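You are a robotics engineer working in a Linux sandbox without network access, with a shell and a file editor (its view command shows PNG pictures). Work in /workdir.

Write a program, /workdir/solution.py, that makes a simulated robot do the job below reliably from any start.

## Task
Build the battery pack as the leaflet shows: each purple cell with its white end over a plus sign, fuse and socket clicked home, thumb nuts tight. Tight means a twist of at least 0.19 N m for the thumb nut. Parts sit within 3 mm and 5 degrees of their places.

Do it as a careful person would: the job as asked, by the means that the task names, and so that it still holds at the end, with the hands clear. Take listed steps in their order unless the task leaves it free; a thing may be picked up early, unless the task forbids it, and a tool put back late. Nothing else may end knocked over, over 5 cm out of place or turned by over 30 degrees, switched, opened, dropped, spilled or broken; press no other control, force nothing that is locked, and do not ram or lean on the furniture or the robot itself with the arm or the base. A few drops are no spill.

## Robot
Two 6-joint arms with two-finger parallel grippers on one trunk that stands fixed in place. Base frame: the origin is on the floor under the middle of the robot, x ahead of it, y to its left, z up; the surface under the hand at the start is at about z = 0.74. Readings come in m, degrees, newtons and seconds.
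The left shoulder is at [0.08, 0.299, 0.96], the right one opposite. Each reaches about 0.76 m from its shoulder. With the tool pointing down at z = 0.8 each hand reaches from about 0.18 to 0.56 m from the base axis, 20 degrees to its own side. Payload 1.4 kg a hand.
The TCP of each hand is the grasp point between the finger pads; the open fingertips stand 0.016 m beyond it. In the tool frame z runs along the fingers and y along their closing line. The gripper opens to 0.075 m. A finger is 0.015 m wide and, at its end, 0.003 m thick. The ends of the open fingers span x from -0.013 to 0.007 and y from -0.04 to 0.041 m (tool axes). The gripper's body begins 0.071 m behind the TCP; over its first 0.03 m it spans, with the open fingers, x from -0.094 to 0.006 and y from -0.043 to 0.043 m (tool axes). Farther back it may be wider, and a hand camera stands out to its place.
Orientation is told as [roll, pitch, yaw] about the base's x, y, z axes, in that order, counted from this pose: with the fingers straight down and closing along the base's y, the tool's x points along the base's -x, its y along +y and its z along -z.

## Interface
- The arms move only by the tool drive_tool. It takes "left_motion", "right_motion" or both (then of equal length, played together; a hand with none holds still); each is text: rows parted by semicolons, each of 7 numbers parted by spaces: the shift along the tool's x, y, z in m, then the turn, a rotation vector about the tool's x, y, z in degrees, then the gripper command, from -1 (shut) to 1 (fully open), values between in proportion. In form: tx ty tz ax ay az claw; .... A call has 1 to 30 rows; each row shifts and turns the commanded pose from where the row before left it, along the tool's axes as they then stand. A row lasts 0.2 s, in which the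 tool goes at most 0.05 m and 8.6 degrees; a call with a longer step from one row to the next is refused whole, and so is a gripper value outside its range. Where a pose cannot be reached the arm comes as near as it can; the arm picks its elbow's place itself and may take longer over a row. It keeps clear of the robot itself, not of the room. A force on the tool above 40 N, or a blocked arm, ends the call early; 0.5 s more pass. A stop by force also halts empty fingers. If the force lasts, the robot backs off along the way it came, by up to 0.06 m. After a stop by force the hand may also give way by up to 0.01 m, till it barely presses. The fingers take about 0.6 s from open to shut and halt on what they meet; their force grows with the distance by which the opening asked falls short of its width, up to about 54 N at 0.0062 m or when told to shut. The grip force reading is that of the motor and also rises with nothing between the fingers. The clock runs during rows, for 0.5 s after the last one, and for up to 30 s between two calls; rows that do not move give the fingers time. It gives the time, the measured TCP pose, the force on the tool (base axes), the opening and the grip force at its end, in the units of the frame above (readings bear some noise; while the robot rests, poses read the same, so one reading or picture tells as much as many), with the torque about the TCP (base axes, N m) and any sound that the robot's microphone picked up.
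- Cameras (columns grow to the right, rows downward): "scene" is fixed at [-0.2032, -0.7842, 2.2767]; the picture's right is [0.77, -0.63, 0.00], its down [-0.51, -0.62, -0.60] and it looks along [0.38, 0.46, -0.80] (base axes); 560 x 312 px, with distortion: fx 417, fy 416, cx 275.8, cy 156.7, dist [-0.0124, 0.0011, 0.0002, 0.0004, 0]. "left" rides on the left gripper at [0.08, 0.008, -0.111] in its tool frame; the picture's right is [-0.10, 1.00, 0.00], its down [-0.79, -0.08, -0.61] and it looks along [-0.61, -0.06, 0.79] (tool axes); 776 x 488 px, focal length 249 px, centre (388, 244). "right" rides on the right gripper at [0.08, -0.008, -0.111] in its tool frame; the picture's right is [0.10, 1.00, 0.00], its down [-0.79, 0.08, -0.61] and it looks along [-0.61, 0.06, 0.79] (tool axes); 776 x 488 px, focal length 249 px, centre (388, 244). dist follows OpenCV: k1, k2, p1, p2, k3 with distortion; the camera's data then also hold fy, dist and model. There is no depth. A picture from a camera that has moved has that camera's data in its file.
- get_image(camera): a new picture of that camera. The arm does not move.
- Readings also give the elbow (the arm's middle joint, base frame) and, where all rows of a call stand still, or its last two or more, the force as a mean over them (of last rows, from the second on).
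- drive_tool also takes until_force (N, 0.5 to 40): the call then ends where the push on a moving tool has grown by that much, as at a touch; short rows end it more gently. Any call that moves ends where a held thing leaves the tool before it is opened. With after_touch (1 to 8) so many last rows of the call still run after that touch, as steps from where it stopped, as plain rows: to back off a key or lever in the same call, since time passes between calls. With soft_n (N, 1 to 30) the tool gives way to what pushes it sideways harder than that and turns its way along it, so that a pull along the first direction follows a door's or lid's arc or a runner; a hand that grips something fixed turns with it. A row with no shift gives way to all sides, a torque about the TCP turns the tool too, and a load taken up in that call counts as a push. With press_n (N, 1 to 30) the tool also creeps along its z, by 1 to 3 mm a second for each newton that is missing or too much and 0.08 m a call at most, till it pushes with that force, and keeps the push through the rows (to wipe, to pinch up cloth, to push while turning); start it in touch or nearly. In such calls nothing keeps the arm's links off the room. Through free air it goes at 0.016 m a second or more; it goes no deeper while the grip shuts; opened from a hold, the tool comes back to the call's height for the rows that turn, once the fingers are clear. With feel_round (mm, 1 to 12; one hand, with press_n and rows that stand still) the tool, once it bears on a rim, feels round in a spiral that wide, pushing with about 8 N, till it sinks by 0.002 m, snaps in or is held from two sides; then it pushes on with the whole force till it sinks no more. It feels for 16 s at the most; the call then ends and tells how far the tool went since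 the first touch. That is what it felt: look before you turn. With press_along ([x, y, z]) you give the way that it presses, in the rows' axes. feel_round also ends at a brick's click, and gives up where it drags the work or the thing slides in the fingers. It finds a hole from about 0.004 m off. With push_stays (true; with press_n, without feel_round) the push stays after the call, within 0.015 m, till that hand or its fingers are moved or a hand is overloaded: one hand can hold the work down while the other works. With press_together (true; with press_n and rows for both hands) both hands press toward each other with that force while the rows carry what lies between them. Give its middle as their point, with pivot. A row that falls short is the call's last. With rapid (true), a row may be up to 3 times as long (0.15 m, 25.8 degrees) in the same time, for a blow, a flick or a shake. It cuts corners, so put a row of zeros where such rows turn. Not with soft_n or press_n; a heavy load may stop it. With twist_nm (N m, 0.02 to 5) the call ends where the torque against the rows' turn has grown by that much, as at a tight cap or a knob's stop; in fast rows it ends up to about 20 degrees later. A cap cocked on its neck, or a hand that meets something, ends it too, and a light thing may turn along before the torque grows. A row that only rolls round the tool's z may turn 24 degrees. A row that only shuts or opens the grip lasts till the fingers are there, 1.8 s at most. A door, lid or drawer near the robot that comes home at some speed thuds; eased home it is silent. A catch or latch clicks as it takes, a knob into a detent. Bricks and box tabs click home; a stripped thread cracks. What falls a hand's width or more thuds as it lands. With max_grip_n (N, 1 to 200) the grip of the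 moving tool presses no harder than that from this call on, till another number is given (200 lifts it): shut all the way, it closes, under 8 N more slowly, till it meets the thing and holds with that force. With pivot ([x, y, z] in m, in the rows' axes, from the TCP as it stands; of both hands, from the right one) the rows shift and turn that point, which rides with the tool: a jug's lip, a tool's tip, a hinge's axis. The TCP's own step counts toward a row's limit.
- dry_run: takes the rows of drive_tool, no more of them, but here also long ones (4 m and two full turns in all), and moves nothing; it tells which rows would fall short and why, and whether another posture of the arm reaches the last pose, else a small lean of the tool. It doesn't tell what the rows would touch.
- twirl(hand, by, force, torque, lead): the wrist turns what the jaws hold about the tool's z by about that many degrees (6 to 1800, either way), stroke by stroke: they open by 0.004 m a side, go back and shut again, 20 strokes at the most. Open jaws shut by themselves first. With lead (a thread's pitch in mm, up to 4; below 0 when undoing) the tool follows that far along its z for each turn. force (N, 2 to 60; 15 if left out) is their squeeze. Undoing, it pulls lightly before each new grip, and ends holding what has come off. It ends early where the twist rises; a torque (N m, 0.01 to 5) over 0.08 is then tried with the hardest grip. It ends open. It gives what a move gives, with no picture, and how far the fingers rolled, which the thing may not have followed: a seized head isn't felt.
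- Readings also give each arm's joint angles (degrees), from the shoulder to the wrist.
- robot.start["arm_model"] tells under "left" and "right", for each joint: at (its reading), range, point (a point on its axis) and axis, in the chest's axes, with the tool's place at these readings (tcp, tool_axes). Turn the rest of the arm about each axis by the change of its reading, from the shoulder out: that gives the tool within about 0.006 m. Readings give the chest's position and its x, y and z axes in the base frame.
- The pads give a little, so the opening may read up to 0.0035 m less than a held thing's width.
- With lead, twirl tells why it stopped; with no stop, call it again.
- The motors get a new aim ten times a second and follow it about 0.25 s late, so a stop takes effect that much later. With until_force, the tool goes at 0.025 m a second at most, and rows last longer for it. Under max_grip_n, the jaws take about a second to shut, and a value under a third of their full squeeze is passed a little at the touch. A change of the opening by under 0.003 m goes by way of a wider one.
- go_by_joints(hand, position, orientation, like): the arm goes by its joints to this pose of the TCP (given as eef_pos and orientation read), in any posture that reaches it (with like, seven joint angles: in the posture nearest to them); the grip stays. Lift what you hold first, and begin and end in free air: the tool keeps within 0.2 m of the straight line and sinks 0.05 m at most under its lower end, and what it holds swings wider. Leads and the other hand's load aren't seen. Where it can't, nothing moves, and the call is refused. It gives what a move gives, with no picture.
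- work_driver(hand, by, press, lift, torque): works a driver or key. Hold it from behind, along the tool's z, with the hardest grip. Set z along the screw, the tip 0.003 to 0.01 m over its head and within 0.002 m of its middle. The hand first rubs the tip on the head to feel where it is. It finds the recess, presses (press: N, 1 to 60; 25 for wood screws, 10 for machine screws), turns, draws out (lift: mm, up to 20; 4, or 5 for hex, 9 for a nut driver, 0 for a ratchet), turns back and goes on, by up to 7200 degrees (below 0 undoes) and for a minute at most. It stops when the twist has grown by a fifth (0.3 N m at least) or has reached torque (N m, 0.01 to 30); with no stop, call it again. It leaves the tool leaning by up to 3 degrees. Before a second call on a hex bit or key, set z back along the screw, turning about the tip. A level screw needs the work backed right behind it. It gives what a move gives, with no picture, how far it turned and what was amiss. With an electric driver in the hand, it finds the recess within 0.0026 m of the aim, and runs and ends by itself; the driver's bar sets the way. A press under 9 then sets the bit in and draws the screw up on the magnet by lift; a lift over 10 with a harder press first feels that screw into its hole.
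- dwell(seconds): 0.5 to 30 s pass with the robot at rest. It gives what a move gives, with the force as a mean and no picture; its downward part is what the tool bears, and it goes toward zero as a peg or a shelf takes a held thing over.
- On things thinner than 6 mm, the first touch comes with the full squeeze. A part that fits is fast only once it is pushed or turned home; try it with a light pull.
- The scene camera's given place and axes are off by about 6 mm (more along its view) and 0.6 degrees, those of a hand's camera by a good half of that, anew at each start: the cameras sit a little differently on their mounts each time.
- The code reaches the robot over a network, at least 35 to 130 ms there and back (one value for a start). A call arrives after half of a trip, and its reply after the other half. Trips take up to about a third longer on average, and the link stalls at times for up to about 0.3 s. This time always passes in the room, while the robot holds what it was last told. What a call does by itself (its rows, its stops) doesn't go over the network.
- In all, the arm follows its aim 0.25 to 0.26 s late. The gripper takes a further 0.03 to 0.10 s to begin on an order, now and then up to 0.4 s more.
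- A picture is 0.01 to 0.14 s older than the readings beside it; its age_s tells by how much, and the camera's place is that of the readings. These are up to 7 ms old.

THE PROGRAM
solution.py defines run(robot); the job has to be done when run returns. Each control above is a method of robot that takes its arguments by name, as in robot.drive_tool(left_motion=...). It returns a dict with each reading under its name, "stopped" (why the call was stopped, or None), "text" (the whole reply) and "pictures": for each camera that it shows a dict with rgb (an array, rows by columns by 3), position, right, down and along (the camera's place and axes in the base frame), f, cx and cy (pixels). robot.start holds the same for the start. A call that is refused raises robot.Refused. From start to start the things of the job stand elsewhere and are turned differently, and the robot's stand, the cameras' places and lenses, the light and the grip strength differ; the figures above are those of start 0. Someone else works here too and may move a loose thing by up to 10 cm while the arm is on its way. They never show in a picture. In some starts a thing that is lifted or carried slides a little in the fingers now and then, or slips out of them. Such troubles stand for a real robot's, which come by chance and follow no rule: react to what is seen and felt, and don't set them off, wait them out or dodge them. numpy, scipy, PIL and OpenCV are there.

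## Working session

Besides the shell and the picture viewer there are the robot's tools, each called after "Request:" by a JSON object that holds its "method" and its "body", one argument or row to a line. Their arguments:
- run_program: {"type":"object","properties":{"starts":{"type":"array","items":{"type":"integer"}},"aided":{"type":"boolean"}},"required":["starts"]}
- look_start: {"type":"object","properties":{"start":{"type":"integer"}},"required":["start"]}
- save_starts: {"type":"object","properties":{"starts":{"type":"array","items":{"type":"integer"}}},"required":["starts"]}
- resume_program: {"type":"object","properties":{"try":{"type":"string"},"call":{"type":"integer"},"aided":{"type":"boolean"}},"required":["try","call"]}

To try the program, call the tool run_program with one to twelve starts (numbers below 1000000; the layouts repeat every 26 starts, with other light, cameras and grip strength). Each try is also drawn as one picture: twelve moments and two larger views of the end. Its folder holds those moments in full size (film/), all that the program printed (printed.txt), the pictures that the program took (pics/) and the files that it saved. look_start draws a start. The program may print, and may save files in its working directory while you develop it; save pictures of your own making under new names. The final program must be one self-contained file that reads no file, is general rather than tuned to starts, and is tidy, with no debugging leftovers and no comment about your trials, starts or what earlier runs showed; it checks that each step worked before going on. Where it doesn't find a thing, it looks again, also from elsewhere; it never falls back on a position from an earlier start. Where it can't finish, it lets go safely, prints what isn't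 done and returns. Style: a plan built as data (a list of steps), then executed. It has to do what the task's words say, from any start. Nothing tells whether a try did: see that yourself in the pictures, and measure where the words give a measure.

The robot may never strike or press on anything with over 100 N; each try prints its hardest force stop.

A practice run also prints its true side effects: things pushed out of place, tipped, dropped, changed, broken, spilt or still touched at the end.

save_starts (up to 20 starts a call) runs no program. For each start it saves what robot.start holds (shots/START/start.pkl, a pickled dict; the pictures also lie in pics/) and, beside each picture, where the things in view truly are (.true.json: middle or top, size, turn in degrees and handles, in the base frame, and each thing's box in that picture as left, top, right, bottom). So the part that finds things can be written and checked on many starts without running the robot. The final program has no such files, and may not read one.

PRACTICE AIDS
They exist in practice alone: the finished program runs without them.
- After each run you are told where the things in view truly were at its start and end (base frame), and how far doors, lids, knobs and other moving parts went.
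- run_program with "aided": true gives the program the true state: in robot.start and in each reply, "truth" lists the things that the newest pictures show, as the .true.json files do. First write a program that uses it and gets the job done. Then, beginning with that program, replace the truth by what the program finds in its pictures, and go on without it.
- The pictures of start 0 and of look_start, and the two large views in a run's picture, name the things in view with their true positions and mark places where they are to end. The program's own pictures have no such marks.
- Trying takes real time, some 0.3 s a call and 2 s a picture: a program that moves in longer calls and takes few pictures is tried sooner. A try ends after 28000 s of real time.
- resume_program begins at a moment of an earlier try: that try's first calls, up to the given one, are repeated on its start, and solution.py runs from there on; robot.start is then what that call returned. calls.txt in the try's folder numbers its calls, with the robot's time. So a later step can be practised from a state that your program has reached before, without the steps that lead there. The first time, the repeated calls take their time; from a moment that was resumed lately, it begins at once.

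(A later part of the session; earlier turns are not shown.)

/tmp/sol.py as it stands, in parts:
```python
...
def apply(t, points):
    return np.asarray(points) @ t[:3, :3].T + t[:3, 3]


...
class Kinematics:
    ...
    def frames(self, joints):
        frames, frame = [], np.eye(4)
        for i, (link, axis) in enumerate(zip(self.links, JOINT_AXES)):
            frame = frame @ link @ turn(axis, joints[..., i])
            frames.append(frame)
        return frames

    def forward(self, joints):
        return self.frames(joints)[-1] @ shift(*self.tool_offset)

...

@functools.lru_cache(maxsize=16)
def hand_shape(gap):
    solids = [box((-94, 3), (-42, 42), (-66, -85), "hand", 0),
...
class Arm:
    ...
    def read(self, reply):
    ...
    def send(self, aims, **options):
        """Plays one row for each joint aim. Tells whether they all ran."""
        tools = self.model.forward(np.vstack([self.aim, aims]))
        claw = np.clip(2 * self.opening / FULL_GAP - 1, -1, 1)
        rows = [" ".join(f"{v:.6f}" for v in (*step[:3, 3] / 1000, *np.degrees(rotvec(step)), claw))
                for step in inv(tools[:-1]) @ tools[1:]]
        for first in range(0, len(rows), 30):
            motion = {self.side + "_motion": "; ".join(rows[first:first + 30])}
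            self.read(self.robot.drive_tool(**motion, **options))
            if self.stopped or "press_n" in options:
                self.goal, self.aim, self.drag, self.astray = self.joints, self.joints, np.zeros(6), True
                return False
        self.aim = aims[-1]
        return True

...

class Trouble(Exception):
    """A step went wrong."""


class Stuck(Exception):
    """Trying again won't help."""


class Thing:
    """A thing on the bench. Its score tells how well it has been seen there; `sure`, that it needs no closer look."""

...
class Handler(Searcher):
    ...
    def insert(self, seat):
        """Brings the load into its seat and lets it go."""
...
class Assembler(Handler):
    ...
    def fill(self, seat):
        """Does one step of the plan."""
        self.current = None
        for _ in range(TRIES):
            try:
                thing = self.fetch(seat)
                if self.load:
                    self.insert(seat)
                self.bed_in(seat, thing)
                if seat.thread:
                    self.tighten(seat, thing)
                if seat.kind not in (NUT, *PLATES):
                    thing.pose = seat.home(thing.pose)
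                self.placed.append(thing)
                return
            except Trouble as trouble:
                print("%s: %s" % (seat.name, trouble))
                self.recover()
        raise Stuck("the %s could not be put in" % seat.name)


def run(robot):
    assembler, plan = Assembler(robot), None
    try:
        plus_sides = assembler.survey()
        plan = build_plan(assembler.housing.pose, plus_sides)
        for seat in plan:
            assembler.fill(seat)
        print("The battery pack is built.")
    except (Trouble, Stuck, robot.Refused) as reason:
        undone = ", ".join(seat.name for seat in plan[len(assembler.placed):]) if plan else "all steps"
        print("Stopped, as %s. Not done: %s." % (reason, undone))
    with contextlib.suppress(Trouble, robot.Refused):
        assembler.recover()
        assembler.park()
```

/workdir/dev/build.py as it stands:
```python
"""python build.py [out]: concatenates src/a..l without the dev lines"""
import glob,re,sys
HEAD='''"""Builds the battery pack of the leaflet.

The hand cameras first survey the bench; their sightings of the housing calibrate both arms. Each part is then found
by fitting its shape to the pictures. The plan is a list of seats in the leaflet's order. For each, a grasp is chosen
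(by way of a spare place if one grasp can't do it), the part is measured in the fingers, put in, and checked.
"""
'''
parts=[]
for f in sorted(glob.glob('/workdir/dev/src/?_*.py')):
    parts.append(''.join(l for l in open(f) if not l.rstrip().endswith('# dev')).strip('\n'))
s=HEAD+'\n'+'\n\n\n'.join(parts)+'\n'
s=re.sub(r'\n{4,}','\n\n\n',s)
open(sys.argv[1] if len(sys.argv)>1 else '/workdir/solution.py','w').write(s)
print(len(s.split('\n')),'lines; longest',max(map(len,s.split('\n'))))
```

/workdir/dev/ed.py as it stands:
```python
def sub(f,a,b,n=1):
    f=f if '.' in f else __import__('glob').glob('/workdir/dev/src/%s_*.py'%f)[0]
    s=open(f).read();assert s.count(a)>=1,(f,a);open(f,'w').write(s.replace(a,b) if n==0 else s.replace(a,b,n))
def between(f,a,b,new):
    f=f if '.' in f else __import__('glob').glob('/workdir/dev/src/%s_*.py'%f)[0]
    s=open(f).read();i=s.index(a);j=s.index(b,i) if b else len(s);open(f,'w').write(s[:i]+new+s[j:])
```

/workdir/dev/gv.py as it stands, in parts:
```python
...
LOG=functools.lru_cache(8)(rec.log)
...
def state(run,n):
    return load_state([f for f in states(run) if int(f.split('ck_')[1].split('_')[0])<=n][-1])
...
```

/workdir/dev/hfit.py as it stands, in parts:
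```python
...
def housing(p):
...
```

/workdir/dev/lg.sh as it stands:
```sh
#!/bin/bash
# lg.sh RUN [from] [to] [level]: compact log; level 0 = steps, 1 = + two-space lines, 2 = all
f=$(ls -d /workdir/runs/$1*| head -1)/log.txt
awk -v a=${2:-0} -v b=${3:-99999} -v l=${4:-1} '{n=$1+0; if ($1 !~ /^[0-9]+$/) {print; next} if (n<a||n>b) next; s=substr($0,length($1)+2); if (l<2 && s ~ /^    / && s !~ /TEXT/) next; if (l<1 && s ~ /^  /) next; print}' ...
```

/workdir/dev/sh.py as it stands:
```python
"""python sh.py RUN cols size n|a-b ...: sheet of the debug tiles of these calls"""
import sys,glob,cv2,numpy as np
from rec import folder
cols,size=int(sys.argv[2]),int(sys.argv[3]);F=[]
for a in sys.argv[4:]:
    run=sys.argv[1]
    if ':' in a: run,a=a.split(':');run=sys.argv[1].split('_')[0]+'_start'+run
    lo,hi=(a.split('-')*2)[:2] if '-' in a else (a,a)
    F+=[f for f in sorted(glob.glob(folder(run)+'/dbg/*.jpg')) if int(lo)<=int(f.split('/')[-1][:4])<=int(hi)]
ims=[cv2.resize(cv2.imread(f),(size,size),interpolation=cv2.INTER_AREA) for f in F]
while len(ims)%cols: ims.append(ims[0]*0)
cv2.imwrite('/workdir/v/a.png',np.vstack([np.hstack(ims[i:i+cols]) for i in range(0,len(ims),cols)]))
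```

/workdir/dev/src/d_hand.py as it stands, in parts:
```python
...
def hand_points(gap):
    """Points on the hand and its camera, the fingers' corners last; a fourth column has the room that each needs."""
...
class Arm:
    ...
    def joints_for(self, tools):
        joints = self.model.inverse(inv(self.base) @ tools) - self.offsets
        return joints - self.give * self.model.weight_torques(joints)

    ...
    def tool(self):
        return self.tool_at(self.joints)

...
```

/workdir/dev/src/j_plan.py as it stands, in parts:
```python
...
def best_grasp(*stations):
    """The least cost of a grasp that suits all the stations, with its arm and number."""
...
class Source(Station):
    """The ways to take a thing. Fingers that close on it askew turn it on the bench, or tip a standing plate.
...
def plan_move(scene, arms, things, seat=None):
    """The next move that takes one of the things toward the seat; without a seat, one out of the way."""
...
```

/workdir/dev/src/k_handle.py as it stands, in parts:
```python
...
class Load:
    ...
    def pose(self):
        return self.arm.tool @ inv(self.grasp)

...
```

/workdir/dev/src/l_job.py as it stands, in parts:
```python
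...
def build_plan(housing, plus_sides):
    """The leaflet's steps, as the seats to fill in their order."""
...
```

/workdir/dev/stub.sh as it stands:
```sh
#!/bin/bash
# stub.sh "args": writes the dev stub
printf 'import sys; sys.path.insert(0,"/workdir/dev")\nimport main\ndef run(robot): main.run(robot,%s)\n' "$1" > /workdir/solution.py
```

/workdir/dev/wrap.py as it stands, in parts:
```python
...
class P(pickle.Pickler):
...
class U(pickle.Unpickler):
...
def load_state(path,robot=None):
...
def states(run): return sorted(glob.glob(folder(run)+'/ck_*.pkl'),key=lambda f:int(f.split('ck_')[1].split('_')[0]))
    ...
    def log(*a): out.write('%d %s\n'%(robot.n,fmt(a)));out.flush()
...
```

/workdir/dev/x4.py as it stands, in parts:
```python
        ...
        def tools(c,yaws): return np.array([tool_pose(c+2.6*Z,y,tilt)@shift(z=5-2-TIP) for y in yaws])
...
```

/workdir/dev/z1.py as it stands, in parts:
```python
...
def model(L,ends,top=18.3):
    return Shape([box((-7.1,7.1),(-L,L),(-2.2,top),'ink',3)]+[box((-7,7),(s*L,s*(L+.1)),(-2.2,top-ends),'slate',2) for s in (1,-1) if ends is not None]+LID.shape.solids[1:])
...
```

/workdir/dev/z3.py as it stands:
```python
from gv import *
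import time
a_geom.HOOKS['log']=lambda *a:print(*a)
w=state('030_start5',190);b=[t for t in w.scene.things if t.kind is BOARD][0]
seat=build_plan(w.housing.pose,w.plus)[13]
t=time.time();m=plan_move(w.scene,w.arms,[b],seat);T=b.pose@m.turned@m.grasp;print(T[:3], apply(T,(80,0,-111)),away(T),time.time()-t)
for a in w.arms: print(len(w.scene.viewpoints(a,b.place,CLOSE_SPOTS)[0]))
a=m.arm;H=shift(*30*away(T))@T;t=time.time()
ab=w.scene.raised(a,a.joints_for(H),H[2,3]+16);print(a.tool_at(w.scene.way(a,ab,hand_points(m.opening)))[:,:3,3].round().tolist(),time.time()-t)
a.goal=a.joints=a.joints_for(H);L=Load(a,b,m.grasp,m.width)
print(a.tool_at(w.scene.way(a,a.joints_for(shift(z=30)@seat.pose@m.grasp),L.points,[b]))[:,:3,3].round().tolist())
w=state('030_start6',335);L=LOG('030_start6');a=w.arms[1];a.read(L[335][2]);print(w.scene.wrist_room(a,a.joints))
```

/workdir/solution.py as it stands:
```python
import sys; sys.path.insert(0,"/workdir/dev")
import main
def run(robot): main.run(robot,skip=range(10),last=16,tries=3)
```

```bash
cd /workdir/dev; sed -i 's/shift(z=30)@seat.pose@m.grasp/shift(z=46)@m.spare@m.grasp/' z3.py; python z3.py | tail -2; cat > z6.py <<'E'
from gv import *
import time
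for s in (3,5,6,7,8,9):
    w=state('030_start%d'%s,130);plan=build_plan(w.housing.pose,w.plus);w.placed=[];w.current=None
    for k in (11,12,13,15):
        T=[t for t in w.scene.things if t.kind is plan[k].kind];t=time.time()
        try:
            m=plan_move(w.scene,w.arms,T,plan[k]);tool=m.thing.pose@m.turned@m.grasp
            print(s,plan[k].name[:6],m.arm.side[0],'tilt %d'%np.degrees(np.arccos(-tool[2,2])),'direct' if m.spare is None else 'relay','%.0fs'%(time.time()-t),end=' | ')
        except Trouble as e: print(e,end=' | ')
    print()
E
python z6.py
```

```text
    TEXT None | ['the right forearm leant on something, up to 16 N']
-9.677229424064876
3 fuse r tilt 35 direct 7s | 3 socket r tilt 0 direct 0s | 3 board r tilt 3 direct 0s | 3 thumb  r tilt 30 direct 2s | 
5 fuse r tilt 0 relay 17s | 5 socket r tilt 0 direct 0s | 5 board r tilt 33 relay 2s | 5 thumb  r tilt 30 direct 2s | 
6 fuse r tilt 34 direct 6s | 6 socket r tilt 34 relay 5s | 6 board r tilt 20 relay 4s | 6 thumb  l tilt 34 direct 4s | 
7 fuse r tilt 0 relay 5s | 7 socket r tilt 52 relay 6s | 7 board r tilt 23 direct 0s | 7 thumb  r tilt 4 direct 2s | 
8 fuse r tilt 0 relay 13s | no grasp takes the socket to its place | 8 board r tilt 0 direct 0s | 8 thumb  r tilt 5 direct 2s | 
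9 fuse r tilt 0 relay 5s | 9 socket r tilt 14 direct 0s | 9 board r tilt 33 direct 0s | 9 thumb  r tilt 30 direct 1s | 
```

```bash
cd /workdir/dev; cat > z6.py <<'E'
from gv import *
a_geom.HOOKS['log']=lambda *a:print(*a)
w=state('030_start8',130);plan=build_plan(w.housing.pose,w.plus);t=[t for t in w.scene.things if t.kind is SOCKET][0];print(t.pose[:3].round(2))
S=Source(w.scene,w.arms,t);c,a,g=best_grasp(S);print(c,a,w.arms[a].joints_for(t.pose@S.grasps.tools[g]),np.isfinite(S.least).sum())
try: plan_move(w.scene,w.arms,[t],plan[12])
except Trouble as e: print(e)
E
python z6.py;  W=150 ./lg.sh 030_start8 170 215 1 | grep -v "TEXT\|line-up" | head
```

```text
[[  -1.     0.2    0.1  621.4]
 [   0.2    1.    -0.1 -581.7]
 [  -0.1   -0.1   -1.    15.1]]
0.9529160261154175 1 [-27.2  72.3  28.5  43.9  -6.1 -12.6] 31
  plan first 0.9529160261154175 last 0.23601863306140225 direct inf
no grasp takes the socket to its place
171 seat 0.49 0.56 miss 1.34 0.46 [-0.4 -0.6 0.3 -2.6 0 0.2]
171 match fuse 0.49 -> [0.49, 0.25, 0.37, 0.31, 0.14, 0.29, 0.29] [-0.9 -1.4 0.5 -7.3 -0.6 1.3]
171 seat 0.49 miss 1.77 0.43 [-0.6 -0.9 0.2 -2.6 0 0.2]
171 truth (([446., -257., 27]), 90.0, 0) seat [447.1 -261.8 27 ]
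171 ===== socket t 537 cpu 137
177 match socket 0.63 -> [0.43, 0.45, 0.22, 0.25, 0.23, 0.25, 0.11] [-4.7 1.6 1 -170.4 45.4 -7 ]
187 match socket 0.45 -> [0.27, 0.4, 0.25, 0.49, 0.51, 0.13, 0.44] [4.9 0.6 -0.9 70.4 70.3 95.5]
193 match socket 0.51 -> [0.48, 0.37, 0.38, 0.77] [-3.9 -1.8 0.3 21.9 -81.6 -2.2]
193 plan first 1.00 last 0.24 direct 2.83
193 move socket [618 -581 16] right w 22.20 open 36.20 skew 0 cost 1.28 joints [-18 73 30 44 40 46] direct
```

```bash
cd /workdir/dev; python - <<'E'
from ed import *
sub('g','''class Trouble(Exception):
    """A step went wrong."""


class Stuck(Exception):
    """Trying again won't help."""


''','')
sub('d','''@functools.lru_cache(maxsize=16)
def hand_shape''','''class Trouble(Exception):
    """A step went wrong."""


class Stuck(Exception):
    """Trying again won't help."""


@functools.lru_cache(maxsize=16)
def hand_shape''')
sub('d','''            self.read(self.robot.drive_tool(**motion, **options))
            if self.stopped''','''            try:
                self.read(self.robot.drive_tool(**motion, **options))
            except self.robot.Refused as refusal:
                self.stopped = str(refusal)
                log("REFUSED", refusal)  # dev
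            if self.stopped''')
sub('l','''            except Trouble as trouble:
                print("%s: %s" % (seat.name, trouble))
                log("TROUBLE", trouble)  # dev
''','''            except (Trouble, ValueError) as trouble:
                print("%s: %s" % (seat.name, trouble))
                log("TROUBLE", trouble if isinstance(trouble, Trouble) else __import__("traceback").format_exc())  # dev
''')
sub('l','(Trouble, Stuck, robot.Refused) as reason','(Trouble, Stuck, ValueError) as reason')
sub('l','contextlib.suppress(Trouble, robot.Refused)','contextlib.suppress(Trouble, ValueError)')
E
python build.py /tmp/sol.py; python -c "import sys;sys.path.insert(0,'/tmp');import sol"; ./stub.sh "tries=4"
```

```text
2614 lines; longest 130
```

Request:
{"method": "run_program", "body": {
  "starts": [0,1,2,4,10,12],
  "aided": true
}}

```text
start 0: the program ran to its end; ended at 3210 s after 1323 calls; force stops 0; side effects: pack lid is still touched; picture: runs/031_start0/film.png
truly, at the start (base frame, m): battery cell middle [0.485, 0.399, 0.753], turned -82.0 degrees; battery cell middle [0.491, 0.358, 0.753], turned -82.0 degrees; battery cell middle [0.497, 0.316, 0.753], turned -82.0 degrees; battery cell middle [0.67, 0.145, 0.749], turned 147.0 degrees; battery cell middle [0.406, 0.388, 0.753], turned -82.0 degrees; battery cell middle [0.412, 0.347, 0.753], turned -82.0 degrees; battery cell middle [0.418, 0.305, 0.753], turned -82.0 degrees; battery cell middle [0.437, 0.178, 0.749], turned -112.0 degrees; contact plate middle [0.606, 0.31, 0.761], turned -94.0 degrees; contact plate middle [0.65, 0.307, 0.761], turned -94.0 degrees; control board middle [0.387, -0.231, 0.761], turned -72.0 degrees; hold-down bar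 middle [0.402, -0.26, 0.747], turned -103.0 degrees; pack lid middle [0.372, 0.016, 0.759], turned -87.0 degrees; fuse middle [0.661, -0.125, 0.744], turned -67.0 degrees; output socket middle [0.579, -0.345, 0.762], turned 168.0 degrees; thumb nut middle [0.47, -0.004, 0.747], turned 88.0 degrees
truly, at the end (base frame, m): battery cell middle [0.568, 0.046, 0.759], turned -90.0 degrees; battery cell middle [0.568, 0.025, 0.759], turned -90.0 degrees; battery cell middle [0.568, 0.113, 0.759], turned -90.0 degrees; battery cell middle [0.568, 0.069, 0.759], turned 90.0 degrees; battery cell middle [0.568, 0.091, 0.759], turned 90.0 degrees; battery cell middle [0.568, 0.002, 0.759], turned 90.0 degrees; battery cell middle [0.568, -0.02, 0.759], turned 90.0 degrees; contact plate middle [0.532, 0.058, 0.766], turned 90.0 degrees; contact plate middle [0.604, 0.058, 0.766], turned 90.0 degrees; control board middle [0.585, -0.076, 0.772], turned -90.0 degrees; hold-down bar middle [0.567, 0.059, 0.776], turned -90.0 degrees; pack lid middle [0.56, 0.015, 0.839], turned -90.0 degrees; output socket middle [0.537, -0.085, 0.766], turned -90.0 degrees; thumb nut middle [0.47, -0.004, 0.747], turned 88.0 degrees; thumb nut middle [0.481, -0.066, 0.747], turned -143.0 degrees; thumb nut middle [0.524, -0.372, 0.753], turned 157.0 degrees
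blue plate: the fingers don't get round the blue plate
cell 1: the cell 1 does not go in
cell 1: the cell 1 does not go in
cell 1: the cell 1 does not go in
cell 1: the cell 1 does not go in
STUCK the cell 1 could not be put in
cell 8: the cell 8 does not go in
cell 8: the cell 8 does not go in
cell 8: the cell 8 does not go in
cell 3: the cell 3 does not go in
cell 3: the cell 3 does not go in
fuse: the fingers did not get hold of the fuse
lid: the lid does not go in
 "/workdir/dev/src/j_plan.py", line 217, in spare_places
    good = good[other.distance(world[good].reshape(-1, 3)).reshape(len(good), -1).min(1) > 16]
                ~~~~~~~~~~~~~~~~~~~~~~~~~~~~~~~~~~~~~~~~~~~~~~~~~~^^^^^^^^^^^^^^^
ValueError: cannot reshape array of size 0 into shape (0,newaxis)

start 1: the program ran to its end; ended at 3892 s after 1518 calls; force stops 0; side effects: none; picture: runs/031_start1/film.png
truly, at the start (base frame, m): battery cell middle [0.486, 0.325, 0.753], turned -86.0 degrees; battery cell middle [0.488, 0.283, 0.753], turned -86.0 degrees; battery cell middle [0.491, 0.241, 0.753], turned -86.0 degrees; battery cell middle [0.659, 0.018, 0.749], turned -45.0 degrees; battery cell middle [0.406, 0.32, 0.753], turned -86.0 degrees; battery cell middle [0.409, 0.278, 0.753], turned -86.0 degrees; battery cell middle [0.411, 0.236, 0.753], turned -86.0 degrees; battery cell middle [0.414, 0.195, 0.753], turned -86.0 degrees; contact plate middle [0.607, 0.261, 0.761], turned -107.0 degrees; contact plate middle [0.649, 0.248, 0.761], turned -107.0 degrees; control board middle [0.335, -0.286, 0.75], turned 3.0 degrees; hold-down bar middle [0.41, -0.318, 0.747], turned 90.0 degrees; pack lid middle [0.434, -0.039, 0.759], turned -87.0 degrees; fuse middle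 [0.572, -0.255, 0.752], turned -52.0 degrees; output socket middle [0.627, -0.406, 0.762], turned 65.0 degrees; thumb nut middle [0.48, -0.25, 0.748], turned -115.0 degrees
truly, at the end (base frame, m): battery cell middle [0.568, 0.041, 0.759], turned 90.0 degrees; battery cell middle [0.567, -0.047, 0.759], turned 90.0 degrees; battery cell middle [0.569, 0.085, 0.759], turned -90.0 degrees; battery cell middle [0.659, 0.018, 0.749], turned -45.0 degrees; battery cell middle [0.568, 0.019, 0.759], turned 90.0 degrees; battery cell middle [0.567, -0.025, 0.759], turned -90.0 degrees; battery cell middle [0.569, 0.062, 0.759], turned -90.0 degrees; battery cell middle [0.567, -0.07, 0.759], turned 90.0 degrees; contact plate middle [0.532, 0.008, 0.766], turned 90.0 degrees; contact plate middle [0.605, 0.008, 0.766], turned 90.0 degrees; control board middle [0.586, -0.126, 0.772], turned -90.0 degrees; hold-down bar middle [0.568, 0.009, 0.776], turned 90.0 degrees; pack lid middle [0.568, -0.034, 0.791], turned -90.0 degrees; fuse middle [0.546, -0.107, 0.767], turned 90.0 degrees; output socket middle [0.536, -0.136, 0.766], turned -90.0 degrees; thumb nut middle [0.595, 0.11, 0.795], turned -172.0 degrees
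red plate: the red plate does not go in
red plate: the red plate is not where it was
cell 1: the cell 1 does not go in
cell 5: the cell can't be reached
cell 5: the cell can't be reached
cell 5: the cell can't be reached
cell 5: the cell can't be reached
STUCK the cell 5 could not be put in
lid: the lid does not go in
done

start 2: the program ran to its end; ended at 1744 s after 741 calls; force stops 0; side effects: pack lid is still touched; picture: runs/031_start2/film.png
truly, at the start (base frame, m): battery cell middle [0.479, 0.374, 0.753], turned -93.0 degrees; battery cell middle [0.478, 0.332, 0.753], turned -93.0 degrees; battery cell middle [0.476, 0.29, 0.753], turned -93.0 degrees; battery cell middle [0.467, 0.225, 0.754], turned 149.0 degrees; battery cell middle [0.381, 0.436, 0.749], turned -92.0 degrees; battery cell middle [0.398, 0.336, 0.753], turned -93.0 degrees; battery cell middle [0.396, 0.294, 0.753], turned -93.0 degrees; battery cell middle [0.336, 0.197, 0.749], turned -19.0 degrees; contact plate middle [0.63, 0.309, 0.761], turned -98.0 degrees; contact plate middle [0.673, 0.303, 0.761], turned -98.0 degrees; control board middle [0.567, -0.407, 0.753], turned 160.0 degrees; hold-down bar middle [0.369, -0.292, 0.747], turned -90.0 degrees; pack lid middle [0.428, 0.009, 0.759], turned 89.0 degrees; fuse middle [0.558, -0.286, 0.75], turned 74.0 degrees; output socket middle [0.558, -0.354, 0.762], turned 15.0 degrees; thumb nut middle [0.515, -0.199, 0.753], turned 86.0 degrees
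truly, at the end (base frame, m): battery cell middle [0.568, 0.046, 0.759], turned -90.0 degrees; battery cell middle [0.568, 0.002, 0.759], turned 90.0 degrees; battery cell middle [0.569, 0.112, 0.759], turned -90.0 degrees; battery cell middle [0.57, 0.134, 0.759], turned -90.0 degrees; battery cell middle [0.569, 0.091, 0.759], turned 90.0 degrees; battery cell middle [0.568, 0.068, 0.759], turned 90.0 degrees; battery cell middle [0.568, 0.025, 0.759], turned -90.0 degrees; battery cell middle [0.569, -0.02, 0.759], turned 90.0 degrees; contact plate middle [0.532, 0.058, 0.766], turned 90.0 degrees; contact plate middle [0.605, 0.058, 0.766], turned 90.0 degrees; control board middle [0.587, -0.076, 0.772], turned -90.0 degrees; hold-down bar middle [0.568, 0.059, 0.776], turned -90.0 degrees; pack lid middle [0.565, 0.019, 0.837], turned 90.0 degrees; fuse middle [0.547, -0.057, 0.767], turned 90.0 degrees; output socket middle [0.538, -0.086, 0.766], turned -90.0 degrees; thumb nut middle [0.516, -0.199, 0.753], turned 85.0 degrees
cell 1: there is no free way for the left arm
lid: the lid does not go in
 "/workdir/dev/src/j_plan.py", line 217, in spare_places
    good = good[other.distance(world[good].reshape(-1, 3)).reshape(len(good), -1).min(1) > 16]
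                ~~~~~~~~~~~~~~~~~~~~~~~~~~~~~~~~~~~~~~~~~~~~~~~~~~^^^^^^^^^^^^^^^
ValueError: cannot reshape array of size 0 into shape (0,newaxis)

start 4: the program ran to its end; ended at 563 s after 313 calls; force stops 0; side effects: none; picture: runs/031_start4/film.png
truly, at the start (base frame, m): battery cell middle [0.475, 0.242, 0.753], turned -90.0 degrees; battery cell middle [0.475, 0.2, 0.753], turned -90.0 degrees; battery cell middle [0.475, 0.158, 0.753], turned -90.0 degrees; battery cell middle [0.666, -0.081, 0.749], turned 45.0 degrees; battery cell middle [0.377, 0.247, 0.756], turned -122.0 degrees; battery cell middle [0.395, 0.2, 0.753], turned -90.0 degrees; battery cell middle [0.395, 0.158, 0.753], turned -90.0 degrees; battery cell middle [0.395, 0.116, 0.753], turned -90.0 degrees; contact plate middle [0.651, 0.167, 0.761], turned -61.0 degrees; contact plate middle [0.69, 0.189, 0.761], turned -61.0 degrees; control board middle [0.357, -0.491, 0.75], turned -81.0 degrees; hold-down bar middle [0.412, -0.454, 0.747], turned -88.0 degrees; pack lid middle [0.419, -0.144, 0.759], turned -72.0 degrees; fuse middle [0.601, -0.603, 0.744], turned 116.0 degrees; output socket middle [0.583, -0.462, 0.762], turned -49.0 degrees; thumb nut middle [0.663, -0.534, 0.747], turned -66.0 degrees
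truly, at the end (base frame, m): battery cell middle [0.475, 0.242, 0.753], turned -90.0 degrees; battery cell middle [0.475, 0.2, 0.753], turned -90.0 degrees; battery cell middle [0.475, 0.158, 0.753], turned -90.0 degrees; battery cell middle [0.666, -0.081, 0.749], turned 45.0 degrees; battery cell middle [0.377, 0.247, 0.756], turned -122.0 degrees; battery cell middle [0.395, 0.2, 0.753], turned -90.0 degrees; battery cell middle [0.395, 0.158, 0.753], turned -90.0 degrees; battery cell middle [0.395, 0.116, 0.753], turned -90.0 degrees; contact plate middle [0.651, 0.167, 0.761], turned -61.0 degrees; contact plate middle [0.69, 0.189, 0.761], turned -61.0 degrees; control board middle [0.357, -0.491, 0.75], turned -81.0 degrees; hold-down bar middle [0.412, -0.454, 0.747], turned -88.0 degrees; pack lid middle [0.419, -0.144, 0.759], turned -72.0 degrees; fuse middle [0.601, -0.603, 0.744], turned 116.0 degrees; output socket middle [0.583, -0.462, 0.762], turned -49.0 degrees; thumb nut middle [0.663, -0.534, 0.747], turned -66.0 degrees
blue plate: the blue plate is not where it was
blue plate: the blue plate is not where it was
blue plate: the blue plate is not where it was
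blue plate: the blue plate is not where it was
STUCK the blue plate could not be put in
done

start 10: the program ran to its end; ended at 3618 s after 1380 calls; force stops 1, the hardest at 40 N; side effects: none; picture: runs/031_start10/film.png
truly, at the start (base frame, m): battery cell middle [0.441, 0.293, 0.753], turned -87.0 degrees; battery cell middle [0.443, 0.251, 0.753], turned -87.0 degrees; battery cell middle [0.445, 0.209, 0.753], turned -87.0 degrees; battery cell middle [0.476, 0.144, 0.754], turned -13.0 degrees; battery cell middle [0.342, 0.313, 0.753], turned 29.0 degrees; battery cell middle [0.363, 0.247, 0.753], turned -87.0 degrees; battery cell middle [0.365, 0.205, 0.753], turned -87.0 degrees; battery cell middle [0.337, 0.125, 0.749], turned -101.0 degrees; contact plate middle [0.598, 0.241, 0.761], turned -99.0 degrees; contact plate middle [0.642, 0.234, 0.761], turned -99.0 degrees; control board middle [0.298, -0.482, 0.758], turned 113.0 degrees; hold-down bar middle [0.304, -0.361, 0.747], turned -101.0 degrees; pack lid middle [0.323, -0.083, 0.759], turned -84.0 degrees; fuse middle [0.741, -0.419, 0.744], turned 167.0 degrees; output socket middle [0.608, -0.222, 0.756], turned -23.0 degrees; thumb nut middle [0.493, -0.28, 0.747], turned -25.0 degrees
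truly, at the end (base frame, m): battery cell middle [0.518, -0.031, 0.759], turned 90.0 degrees; battery cell middle [0.517, -0.075, 0.759], turned -90.0 degrees; battery cell middle [0.517, 0.013, 0.759], turned -90.0 degrees; battery cell middle [0.517, 0.035, 0.759], turned -90.0 degrees; battery cell middle [0.517, -0.12, 0.759], turned 90.0 degrees; battery cell middle [0.517, -0.053, 0.759], turned -90.0 degrees; battery cell middle [0.518, -0.009, 0.759], turned 90.0 degrees; battery cell middle [0.518, -0.098, 0.759], turned 90.0 degrees; contact plate middle [0.481, -0.042, 0.766], turned 90.0 degrees; contact plate middle [0.554, -0.042, 0.766], turned 90.0 degrees; control board middle [0.535, -0.176, 0.772], turned -90.0 degrees; hold-down bar middle [0.517, -0.04, 0.776], turned -90.0 degrees; pack lid middle [0.518, -0.083, 0.791], turned -90.0 degrees; fuse middle [0.496, -0.157, 0.767], turned 90.0 degrees; output socket middle [0.487, -0.186, 0.766], turned -90.0 degrees; thumb nut middle [0.545, 0.06, 0.795], turned -115.0 degrees
cell 1: the cell 1 does not go in
cell 1: the cell 1 does not go in
cell 1: the cell 1 does not go in
fuse: the fingers don't get round the fuse
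done

start 12: the program ran to its end; ended at 915 s after 377 calls; force stops 0; side effects: none; picture: runs/031_start12/film.png
truly, at the start (base frame, m): battery cell middle [0.337, 0.188, 0.753], turned -90.0 degrees; battery cell middle [0.337, 0.146, 0.753], turned -90.0 degrees; battery cell middle [0.337, 0.104, 0.753], turned -90.0 degrees; battery cell middle [0.573, -0.105, 0.749], turned -20.0 degrees; battery cell middle [0.257, 0.187, 0.753], turned -90.0 degrees; battery cell middle [0.257, 0.145, 0.753], turned -90.0 degrees; battery cell middle [0.257, 0.103, 0.753], turned -90.0 degrees; battery cell middle [0.257, 0.061, 0.753], turned -90.0 degrees; contact plate middle [0.446, 0.178, 0.761], turned -104.0 degrees; contact plate middle [0.489, 0.167, 0.761], turned -104.0 degrees; control board middle [0.596, -0.544, 0.75], turned -45.0 degrees; hold-down bar middle [0.292, -0.404, 0.747], turned -46.0 degrees; pack lid middle [0.281, -0.145, 0.759], turned -87.0 degrees; fuse middle [0.468, -0.457, 0.75], turned 99.0 degrees; output socket middle [0.517, -0.604, 0.756], turned -111.0 degrees; thumb nut middle [0.455, -0.326, 0.747], turned 118.0 degrees
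truly, at the end (base frame, m): battery cell middle [0.337, 0.188, 0.753], turned -90.0 degrees; battery cell middle [0.468, -0.038, 0.759], turned -90.0 degrees; battery cell middle [0.468, -0.016, 0.759], turned -90.0 degrees; battery cell middle [0.573, -0.105, 0.749], turned -20.0 degrees; battery cell middle [0.257, 0.188, 0.753], turned -90.0 degrees; battery cell middle [0.257, 0.146, 0.753], turned -90.0 degrees; battery cell middle [0.469, -0.171, 0.759], turned 90.0 degrees; battery cell middle [0.257, 0.062, 0.753], turned -90.0 degrees; contact plate middle [0.432, -0.094, 0.766], turned -90.0 degrees; contact plate middle [0.504, -0.094, 0.766], turned -90.0 degrees; control board middle [0.596, -0.544, 0.75], turned -45.0 degrees; hold-down bar middle [0.292, -0.404, 0.747], turned -46.0 degrees; pack lid middle [0.281, -0.145, 0.759], turned -87.0 degrees; fuse middle [0.468, -0.457, 0.75], turned 99.0 degrees; output socket middle [0.517, -0.604, 0.756], turned -111.0 degrees; thumb nut middle [0.455, -0.326, 0.747], turned 118.0 degrees
blue plate: the right arm was stopped on its way: stopped in row 8 (right hand): the held thing left the tool; the commanded pose is now the measured one
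blue plate: the blue plate is not in the fingers
cell 7: the fingers don't get round the cell
cell 7: the right arm was stopped on its way: out of reach
cell 7: the right arm was stopped on its way: out of reach
cell 7: the right arm was stopped on its way: out of reach
STUCK the cell 7 could not be put in
cell 3: the right arm was stopped on its way: out of reach
cell 3: the right arm was stopped on its way: out of reach
cell 3: the right arm was stopped on its way: out of reach
cell 3: the right arm was stopped on its way: out of reach
STUCK the cell 3 could not be put in
cell 6: the right arm was stopped on its way: out of reach
cell 6: the right arm was stopped on its way: out of reach
cell 6: the right arm was stopped on its way: out of reach
cell 6: the right arm was stopped on its way: out of reach
STUCK the cell 6 could not be put in
ign)))
    ~~~~~~~^^^^^^^^^^^^^^^^^^^^^^^^^^^^^^^^^^^^^^^^^^^^^^^^^^^^^^^^^^^^^^^^^^^^^^^^^^^
  File "/workdir/dev/src/i_survey.py", line 46, in go
    raise Trouble("the %s arm was stopped on its way: %s" % (arm.side, arm.stopped))
d_hand.Trouble: the right arm was stopped on its way: out of reach
```

```bash
cd /workdir/dev; n=$(grep -n "TROUBLE the fingers don't" ../runs/031_start12/log.txt | head -1 | cut -d: -f2 | cut -d' ' -f1); W=330 ./lg.sh 031_start12 $((n-9)) $((n+6)) 2 | head -30; echo; W=170 ./lg.sh 031_start4 90 175 2 | head -40
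```

```text
345 hover 0.78 0.73 90 [-1.4 1.2 0.8 0 0 0.1]
347 settle 2.60 1.02
349 settle 3.95 6.60
350 down [2.2 -1.7 6.8 0.1 -0.3 -0.3] [-0.2 -2.2 0.9]
351 TEXT out of reach | ["right hand out of reach, approached as far as the arm can: row 2 (row 2: the arm would meet the robot's body; short by 0.003 m and 0.0 degrees)"]
351 TROUBLE the fingers don't get round the cell
353 TEXT out of reach | ["right hand out of reach, approached as far as the arm can: row 1 (row 1: the arm would meet the robot's body; short by 0.007 m and 0.0 degrees)"]
354 TEXT out of reach | ["right hand out of reach, approached as far as the arm can: row 1 (row 1: the arm would meet the robot's body; short by 0.014 m and 0.0 degrees)"]
354 TROUBLE the right arm was stopped on its way: out of reach
356 TEXT out of reach | ["right hand out of reach, approached as far as the arm can: row 1 (row 1: the arm would meet the robot's body; short by 0.012 m and 0.0 degrees)"]
356 TROUBLE the right arm was stopped on its way: out of reach
 File "/workdir/dev/main.py", line 42, in run
 w.park();print('done')
 ~~~~~~^^
 File "/workdir/dev/src/i_survey.py", line 51, in park
 self.go(arm, arm.joints_for(tool_pose((230, 470 * arm.sign, 230), 40 * arm.sign)))
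 ~~~~~~~^^^^^^^^^^^^^^^^^^^^^^^^^^^^^^^^^^^^^^^^^^^^^^^^^^^^^^^^^^^^^^^^^^^^^^^^^^^
 File "/workdir/dev/src/i_survey.py", line 46, in go
 raise Trouble("the %s arm was stopped on its way: %s" % (arm.side, arm.stopped))
d_hand.Trouble: the right arm was stopped on its way: out of reach


135 match blue plate 0.00 -> [0.15, 0.58] [79.3 284.4 -4.4 2.7 0.8 -150.1]
142 match blue plate 0.58 -> [0.58] [0.1 1.9 0.3 -0.4 1.2 0.3]
142 plan first 2.38 last 2.50 direct 7.99
142 move blue plate [682 206 16] left w 5.20 open 19.20 skew 0 cost 2.08 joints [1 69 34 47 38 52] direct
145 hover 0.37 0.32 277 [0.9 -2.9 1.4 0 0 0 ]
145 TROUBLE the blue plate is not where it was
155 match blue plate 0.37 -> [0.58] [-1.7 0.3 4.6 0.4 -1.1 -0.3]
161 match blue plate 0.58 -> [0.37, 0.4, 0.26, 0.24, 0.3, 0.3, 0.09] [2.2 -1.3 1.2 -1.1 1.6 0.1]
```

```bash
cd /workdir/dev; cat > z7.py <<'E'
from gv import *
run='031_start12';L=LOG(run)
N=[k for k in range(len(L)) if 'meet the robot' in L[k][2].get('text','')];print(N)
w=state(run,N[0]);a=w.arms[1]
for n in [N[0]-3,N[0]-1,*N[:3]]:
    if 'right_eef_pos' not in L[n][2]: continue
    a.read(L[n][2]);F=a.model.frames(a.joints);T=a.model.forward(a.joints);P=apply(T,hand_points(30)[:,:3])
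    print(n,L[n][0],a.joints,'tcp',T[:3,3],'elbow',F[2][:3,3],'wrist',F[3][:3,3],F[4][:3,3],'cam',apply(T,(80,0,-111)),'minx',P[P[:,0].argmin()]);print('   ',L[n][2]['text'].split('\n')[-1][:200],[l[:150] for l in L[n][2]['text'].split('\n') if 'reach' in l])
print(L[N[0]][2]['left_eef_pos'],L[N[0]][2]['left_elbow'])
E
python z7.py; ./lg.sh 031_start12 0 351 1 | grep "move\|=====" | tail -9; python sh.py 031_start4 4 380 135 142 145 155 161
```

```text
[351, 353, 354, 356, 358, 360, 361, 362, 363, 364, 365, 366, 367, 369, 370]
348 drive_tool [  65.    27.3  108.7   25.3    0.3 -111.5] tcp [270.4  52.6  50.9] elbow [ 119.5 -172.2  454.5] wrist [193.6 -13.4 273.1] [203.6   8.1 203. ] cam [334.   14.2 165.8] minx [160.7  -9.7 121.3]
    chest axes: [[1.0, 0.0, 0.0], [0.0, 1.0, 0.0], [0.0, 0.0, 1.0]] []
350 drive_tool [  65.4   30.9  108.2   22.2    0.7 -110.7] tcp [270.5  56.7  33.4] elbow [ 124.7 -158.4  446.4] wrist [193.3  -8.4 255.6] [203.1  13.1 185.5] cam [333.6  17.9 148.5] minx [160.1  -4.5 103.7]
    chest axes: [[1.0, 0.0, 0.0], [0.0, 1.0, 0.0], [0.0, 0.0, 1.0]] []
351 drive_tool [  65.3   30.8  108.1   22.3    0.6 -110.8] tcp [271.4  57.7  34.6] elbow [ 124.8 -158.8  446.6] wrist [194.   -8.2 256.6] [204.   13.5 186.6] cam [334.5  18.6 149.5] minx [161.   -3.8 104.7]
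    chest axes: [[1.0, 0.0, 0.0], [0.0, 1.0, 0.0], [0.0, 0.0, 1.0]] ["right hand out of reach, approached as far as the arm can: row 2 (row 2: the arm would meet the robot's body; short by 0.003 m and 0.0 degrees)"]
353 drive_tool [  65.4   30.6  108.3   22.2    0.6 -110.8] tcp [270.7  56.9  35. ] elbow [ 124.3 -159.6  447.1] wrist [193.4  -9.1 257. ] [203.3  12.6 187. ] cam [333.8  17.9 149.9] minx [160.4  -4.8 105.1]
    chest axes: [[1.0, 0.0, 0.0], [0.0, 1.0, 0.0], [0.0, 0.0, 1.0]] ["right hand out of reach, approached as far as the arm can: row 1 (row 1: the arm would meet the robot's body; short by 0.007 m and 0.0 degrees)"]
354 drive_tool [  65.3   30.5  108.4   22.1    0.6 -110.8] tcp [270.8  56.9  35.2] elbow [ 124.3 -159.8  447.3] wrist [193.3  -9.4 257.1] [203.4  12.4 187.1] cam [333.9  17.6 150.1] minx [160.4  -4.8 105.1]
    chest axes: [[1.0, 0.0, 0.0], [0.0, 1.0, 0.0], [0.0, 0.0, 1.0]] ["right hand out of reach, approached as far as the arm can: row 1 (row 1: the arm would meet the robot's body; short by 0.014 m and 0.0 degrees)"]
[0.205, 0.4684, 0.9764] [0.0821, 0.3261, 1.2232]
227 move cell [350 90 13] right w 18.40 open 32.40 skew 0.00 cost 0.03 joints [54 62 46 68 6 57] direct
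268 ===== cell 8 t 761 cpu 139
268 move cell [352 133 13] left w 18.40 open 32.40 skew 0.00 cost 0.17 joints [-29 28 109 34 -9 -26] [380 -25 9]
274 move cell [270 93 13] right w 18.40 open 32.40 skew 0.00 cost 0.20 joints [56 66 44 79 -12 58] [375 -35 9]
291 move cell [375 -35 9] right w 18.40 open 32.40 skew 0 cost 0.00 joints [37 44 83 53 0 100] direct
315 ===== cell 2 t 903 cpu 182
315 move cell [353 132 13] left w 18.40 open 32.40 skew 0.00 cost 0.26 joints [-31 25 117 24 -14 -27] direct
340 ===== cell 7 t 965 cpu 193
340 move cell [268 51 13] right w 18.40 open 32.40 skew 0.00 cost 2.86 joints [65 32 108 21 0 -111] direct
```

```bash
cd /workdir/dev; cat > z7.py <<'E'
from gv import *
import re
for d in sorted(glob.glob('/workdir/runs/03[01]_start*')):
    w=load_state(states(d)[0]);O=[[float(x) for x in re.findall(r'-?\d+\.?\d*',l.split('truth')[1])] for l in open(d+'/log.txt') if ' truth (' in l]
    O=np.array([np.array(o[:3])-o[-3:] for o in O]);O=O[np.abs(O).max(1)<18];off=np.median(O,0) if len(O) else np.zeros(3)
    print(d[-10:],'mine-true',-off,*[(apply(a.base,a.model.foot)-a.model.foot,a.offsets) for a in w.arms])
E
python z7.py | sed 's/array//g'; sed -n '/^class Calibration/,$p' src/f_calib.py
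```

```text
030_start3 mine-true [-5.   2.3 -0.2] (([ 0.1,  1.9, -1.1]), ([ 0.4,  0.4, -0.8,  2.6, -0.4, -1.2])) (([-0.1, -1.9,  0.9]), ([-0. ,  1.2, -0.4,  1.1, -0.9, -0.6]))
030_start5 mine-true [-5.8  1.9 -0. ] (([ 0.3, -0.8, -2. ]), ([ 0.7, -0.1, -0.3,  2.6, -0.1,  0.5])) (([-0.3,  0.8, -2.1]), ([ 0.6,  0.4, -0.4,  1.4,  0.3, -5.3]))
030_start6 mine-true [ 0.6  2.3 -0.2] (([0. , 2.2, 1.3]), ([ 0.4,  0.1,  0.5,  0. , -0. , -1.1])) (([-0. , -2.2, -0.1]), ([-0.1,  0. , -0.4,  0.5, -1.2,  0.5]))
030_start7 mine-true [-8.  -7.8 -0.5] (([-0.4,  0.1, -0.1]), ([-0.6,  0.7, -0.5,  0.1,  0.8,  2.2])) (([ 0.4, -0.1, -1.2]), ([-1.2,  0.1, -0.1,  3. ,  0.3,  1.1]))
030_start8 mine-true [ 1.1 -4.8 -0.5] (([-0.1,  0.9,  2.8]), ([-0.2, -0. ,  0.2, -1.3,  0.2, -2.4])) (([ 0. , -0.8,  2.6]), ([-0.1,  1.1, -0.1,  0.2,  1.1, -0.6]))
030_start9 mine-true [ -8.9 -12.8  -0.5] (([-0.9,  0.7,  1.3]), ([-2.2,  0.6, -0.5, -0.7, -2. ,  0. ])) (([ 0.9, -0.7, -0.2]), ([-1.7,  0.8, -0.4,  3.7,  0.9,  1.4]))
031_start0 mine-true [11.9  0.5 -0.2] (([-0.3, -0.8,  1.8]), ([-0.4,  0.5, -0.7, -2. , -1.5,  2.1])) (([0.3, 0.8, 5.6]), ([-0.7,  0.9,  0.2, -2.9, -1.9, -4.5]))
031_start1 mine-true [ 1.9 -8.2 -0.2] (([-0.6,  0.7,  3.3]), ([-1. ,  0.8, -0.4, -1.6, -0.3,  2.5])) (([ 0.6, -0.7,  0.7]), ([-1.6,  0.6, -0.4,  1.3, -1. ,  1.6]))
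31_start10 mine-true [  9.  -10.8  -0.2] (([-0.6,  0.7,  1.5]), ([-1.3,  0.4, -0.3, -3.8, -0.7, -0.2])) (([ 0.6, -0.7,  0.3]), ([-1.5,  0.5, -0.6, -0. ,  0. , -0.5]))
31_start12 mine-true [ 3.3  3.1 -0.2] (([-0.9,  2.7,  1.2]), ([-1.4, -0.4, -0.7, -4.3,  2.9, -2.1])) (([ 0.9, -2.6,  0.4]), ([-2.4, -0.1, -0.4,  1. , -0.2, -3.4]))
031_start2 mine-true [ 3.4 -0.9 -0.2] (([-0.3, -0.4,  3.7]), ([-0.2,  0.4, -0. , -0.9, -0.4,  2.6])) (([0.3, 0.4, 2. ]), ([-0.7,  1. , -0.3,  0.6, -1. , -3.2]))
class Calibration:
    """The housing's pose and each arm's errors, such that they explain all sightings of the housing."""

    WOBBLE = np.linalg.inv(stiffness(0.6, 0.1))

    def __init__(self, arms, mount_information, housing):
        self.arms, self.housing = arms, housing
        self.sightings, self.shares = {arm: [] for arm in arms}, {arm: [] for arm in arms}
        self.first_housing, self.first_mounts = housing, {arm: arm.mount for arm in arms}
        blocks = [stiffness(np.array([50, 50, 0.01]), np.array([0.001, 0.001, 10]))]
        for arm in arms:
            blocks += [np.diag(OFFSET_SPREAD ** -2.0), np.diag(GIVE_SPREAD ** -2.0), mount_information[arm],
                       stiffness(np.array([1.5, 1.5, 5]), np.array([0.3, 0.3, 0.01]))]
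        self.prior = block_diag(*blocks)
        self.values = np.zeros(len(self.prior))

    def adopt(self, values):
        self.housing = nudged(self.first_housing, values[:6])
        for arm, own in zip(self.arms, values[6:].reshape(-1, 4, 6)):
            arm.offsets, arm.give = own[0], USUAL_GIVE + own[1]
            arm.mount = nudged(self.first_mounts[arm], own[2])
            arm.base = nudged(shift(*arm.model.foot), own[3]) @ shift(*-arm.model.foot)

    def add(self, view, fit):
        information = moved_to(fit.information / EDGE_NOISE ** 2, fit.pose[:3, 3], view.camera[:3, 3])
        spread = np.linalg.inv(information + stiffness(100, 30)) + self.WOBBLE
        view.sighting = inv(fit.pose) @ view.camera, self.WOBBLE @ np.linalg.inv(spread)
        self.sightings[view.arm].append((view.joints, view.sighting[0], np.linalg.cholesky(np.linalg.inv(spread)).T))
        self.shares[view.arm].append(fit.share)
        view.arm.sharpness = np.median(self.shares[view.arm])
        self.solve()

    def take(self, views):
        """Adds the views that show the housing, those from postures like known ones first; sets all their cameras."""
        def strangeness(view):
            return min(np.abs(view.joints - sighting[0]).max() for sighting in self.sightings[view.arm])

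        for _ in range(2):
            waiting = [view for view in views if not view.sighting]
            while waiting:
                view = waiting.pop(np.argmin([strangeness(view) for view in waiting]))
                self.situate(view)
                if (view.tints_at(apply(self.housing, grid(0, range(-150, 151, 50), 20))) != UNSEEN).sum() > 1:
                    fit = fit_housing(view, self.housing, view.arm.sharpness * 0.85)
                    note("   take", view.arm.side, fit.share, fit.count, difference(fit.pose, self.housing) * [1, 1, 1, 57, 57, 57])  # dev
                    if fit.share > view.arm.sharpness * 0.8 and fit.support > 130:
                        self.add(view, fit)
        for view in views:
            self.situate(view)

    def misses(self, arm):
        joints, cameras, roots = map(np.array, zip(*self.sightings[arm]))
        return np.einsum("nij,nj->ni", roots, difference(arm.tool_at(joints) @ arm.mount, self.housing @ cameras))

    def solve(self):
        for _ in range(2):
            normal, pull = self.prior.copy(), -self.prior @ self.values
            for number, arm in enumerate(self.arms):
                if not self.sightings[arm]:
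                    continue
                own = np.r_[0:6, 6 + 24 * number:30 + 24 * number]
                trials = []
                for change in np.vstack([np.eye(len(self.values))[own] * 1e-4, np.zeros(len(self.values))]):
                    self.adopt(self.values + change)
                    trials.append(self.misses(arm))
                miss = trials[-1]
                size = (miss ** 2).sum(1, keepdims=True)
                weight = 1 / np.sqrt(1 + size / max(15, 2 * np.median(size), size[-1, 0] * (len(size) < 4)))
                jacobian = ((np.array(trials[:-1]) - miss) * weight).reshape(len(own), -1) / 1e-4
                normal[np.ix_(own, own)] += jacobian @ jacobian.T
                pull[own] -= jacobian @ (miss * weight).ravel()
            self.values = self.values + np.linalg.solve(normal, pull)
            self.adopt(self.values)

    def situate(self, view):
        """Sets the view's camera pose from the calibration and from what the view itself shows of the housing."""
        view.arm.situate(view)
        if view.sighting:
            camera, gain = view.sighting
            view.camera = nudged(view.camera, gain @ difference(self.housing @ camera, view.camera))Traceback (most recent call last):
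  File "/workdir/dev/z7.py", line 5, in <module>
    O=np.array([np.array(o[:3])-o[-3:] for o in O]);O=O[np.abs(O).max(1)<18];off=np.median(O,0) if len(O) else np.zeros(3)
                                                        ~~~~~~~~~~~~~^^^
    return umr_maximum(a, axis, None, out, keepdims, initial, where)
numpy.exceptions.AxisError: axis 1 is out of bounds for array of dimension 1
```

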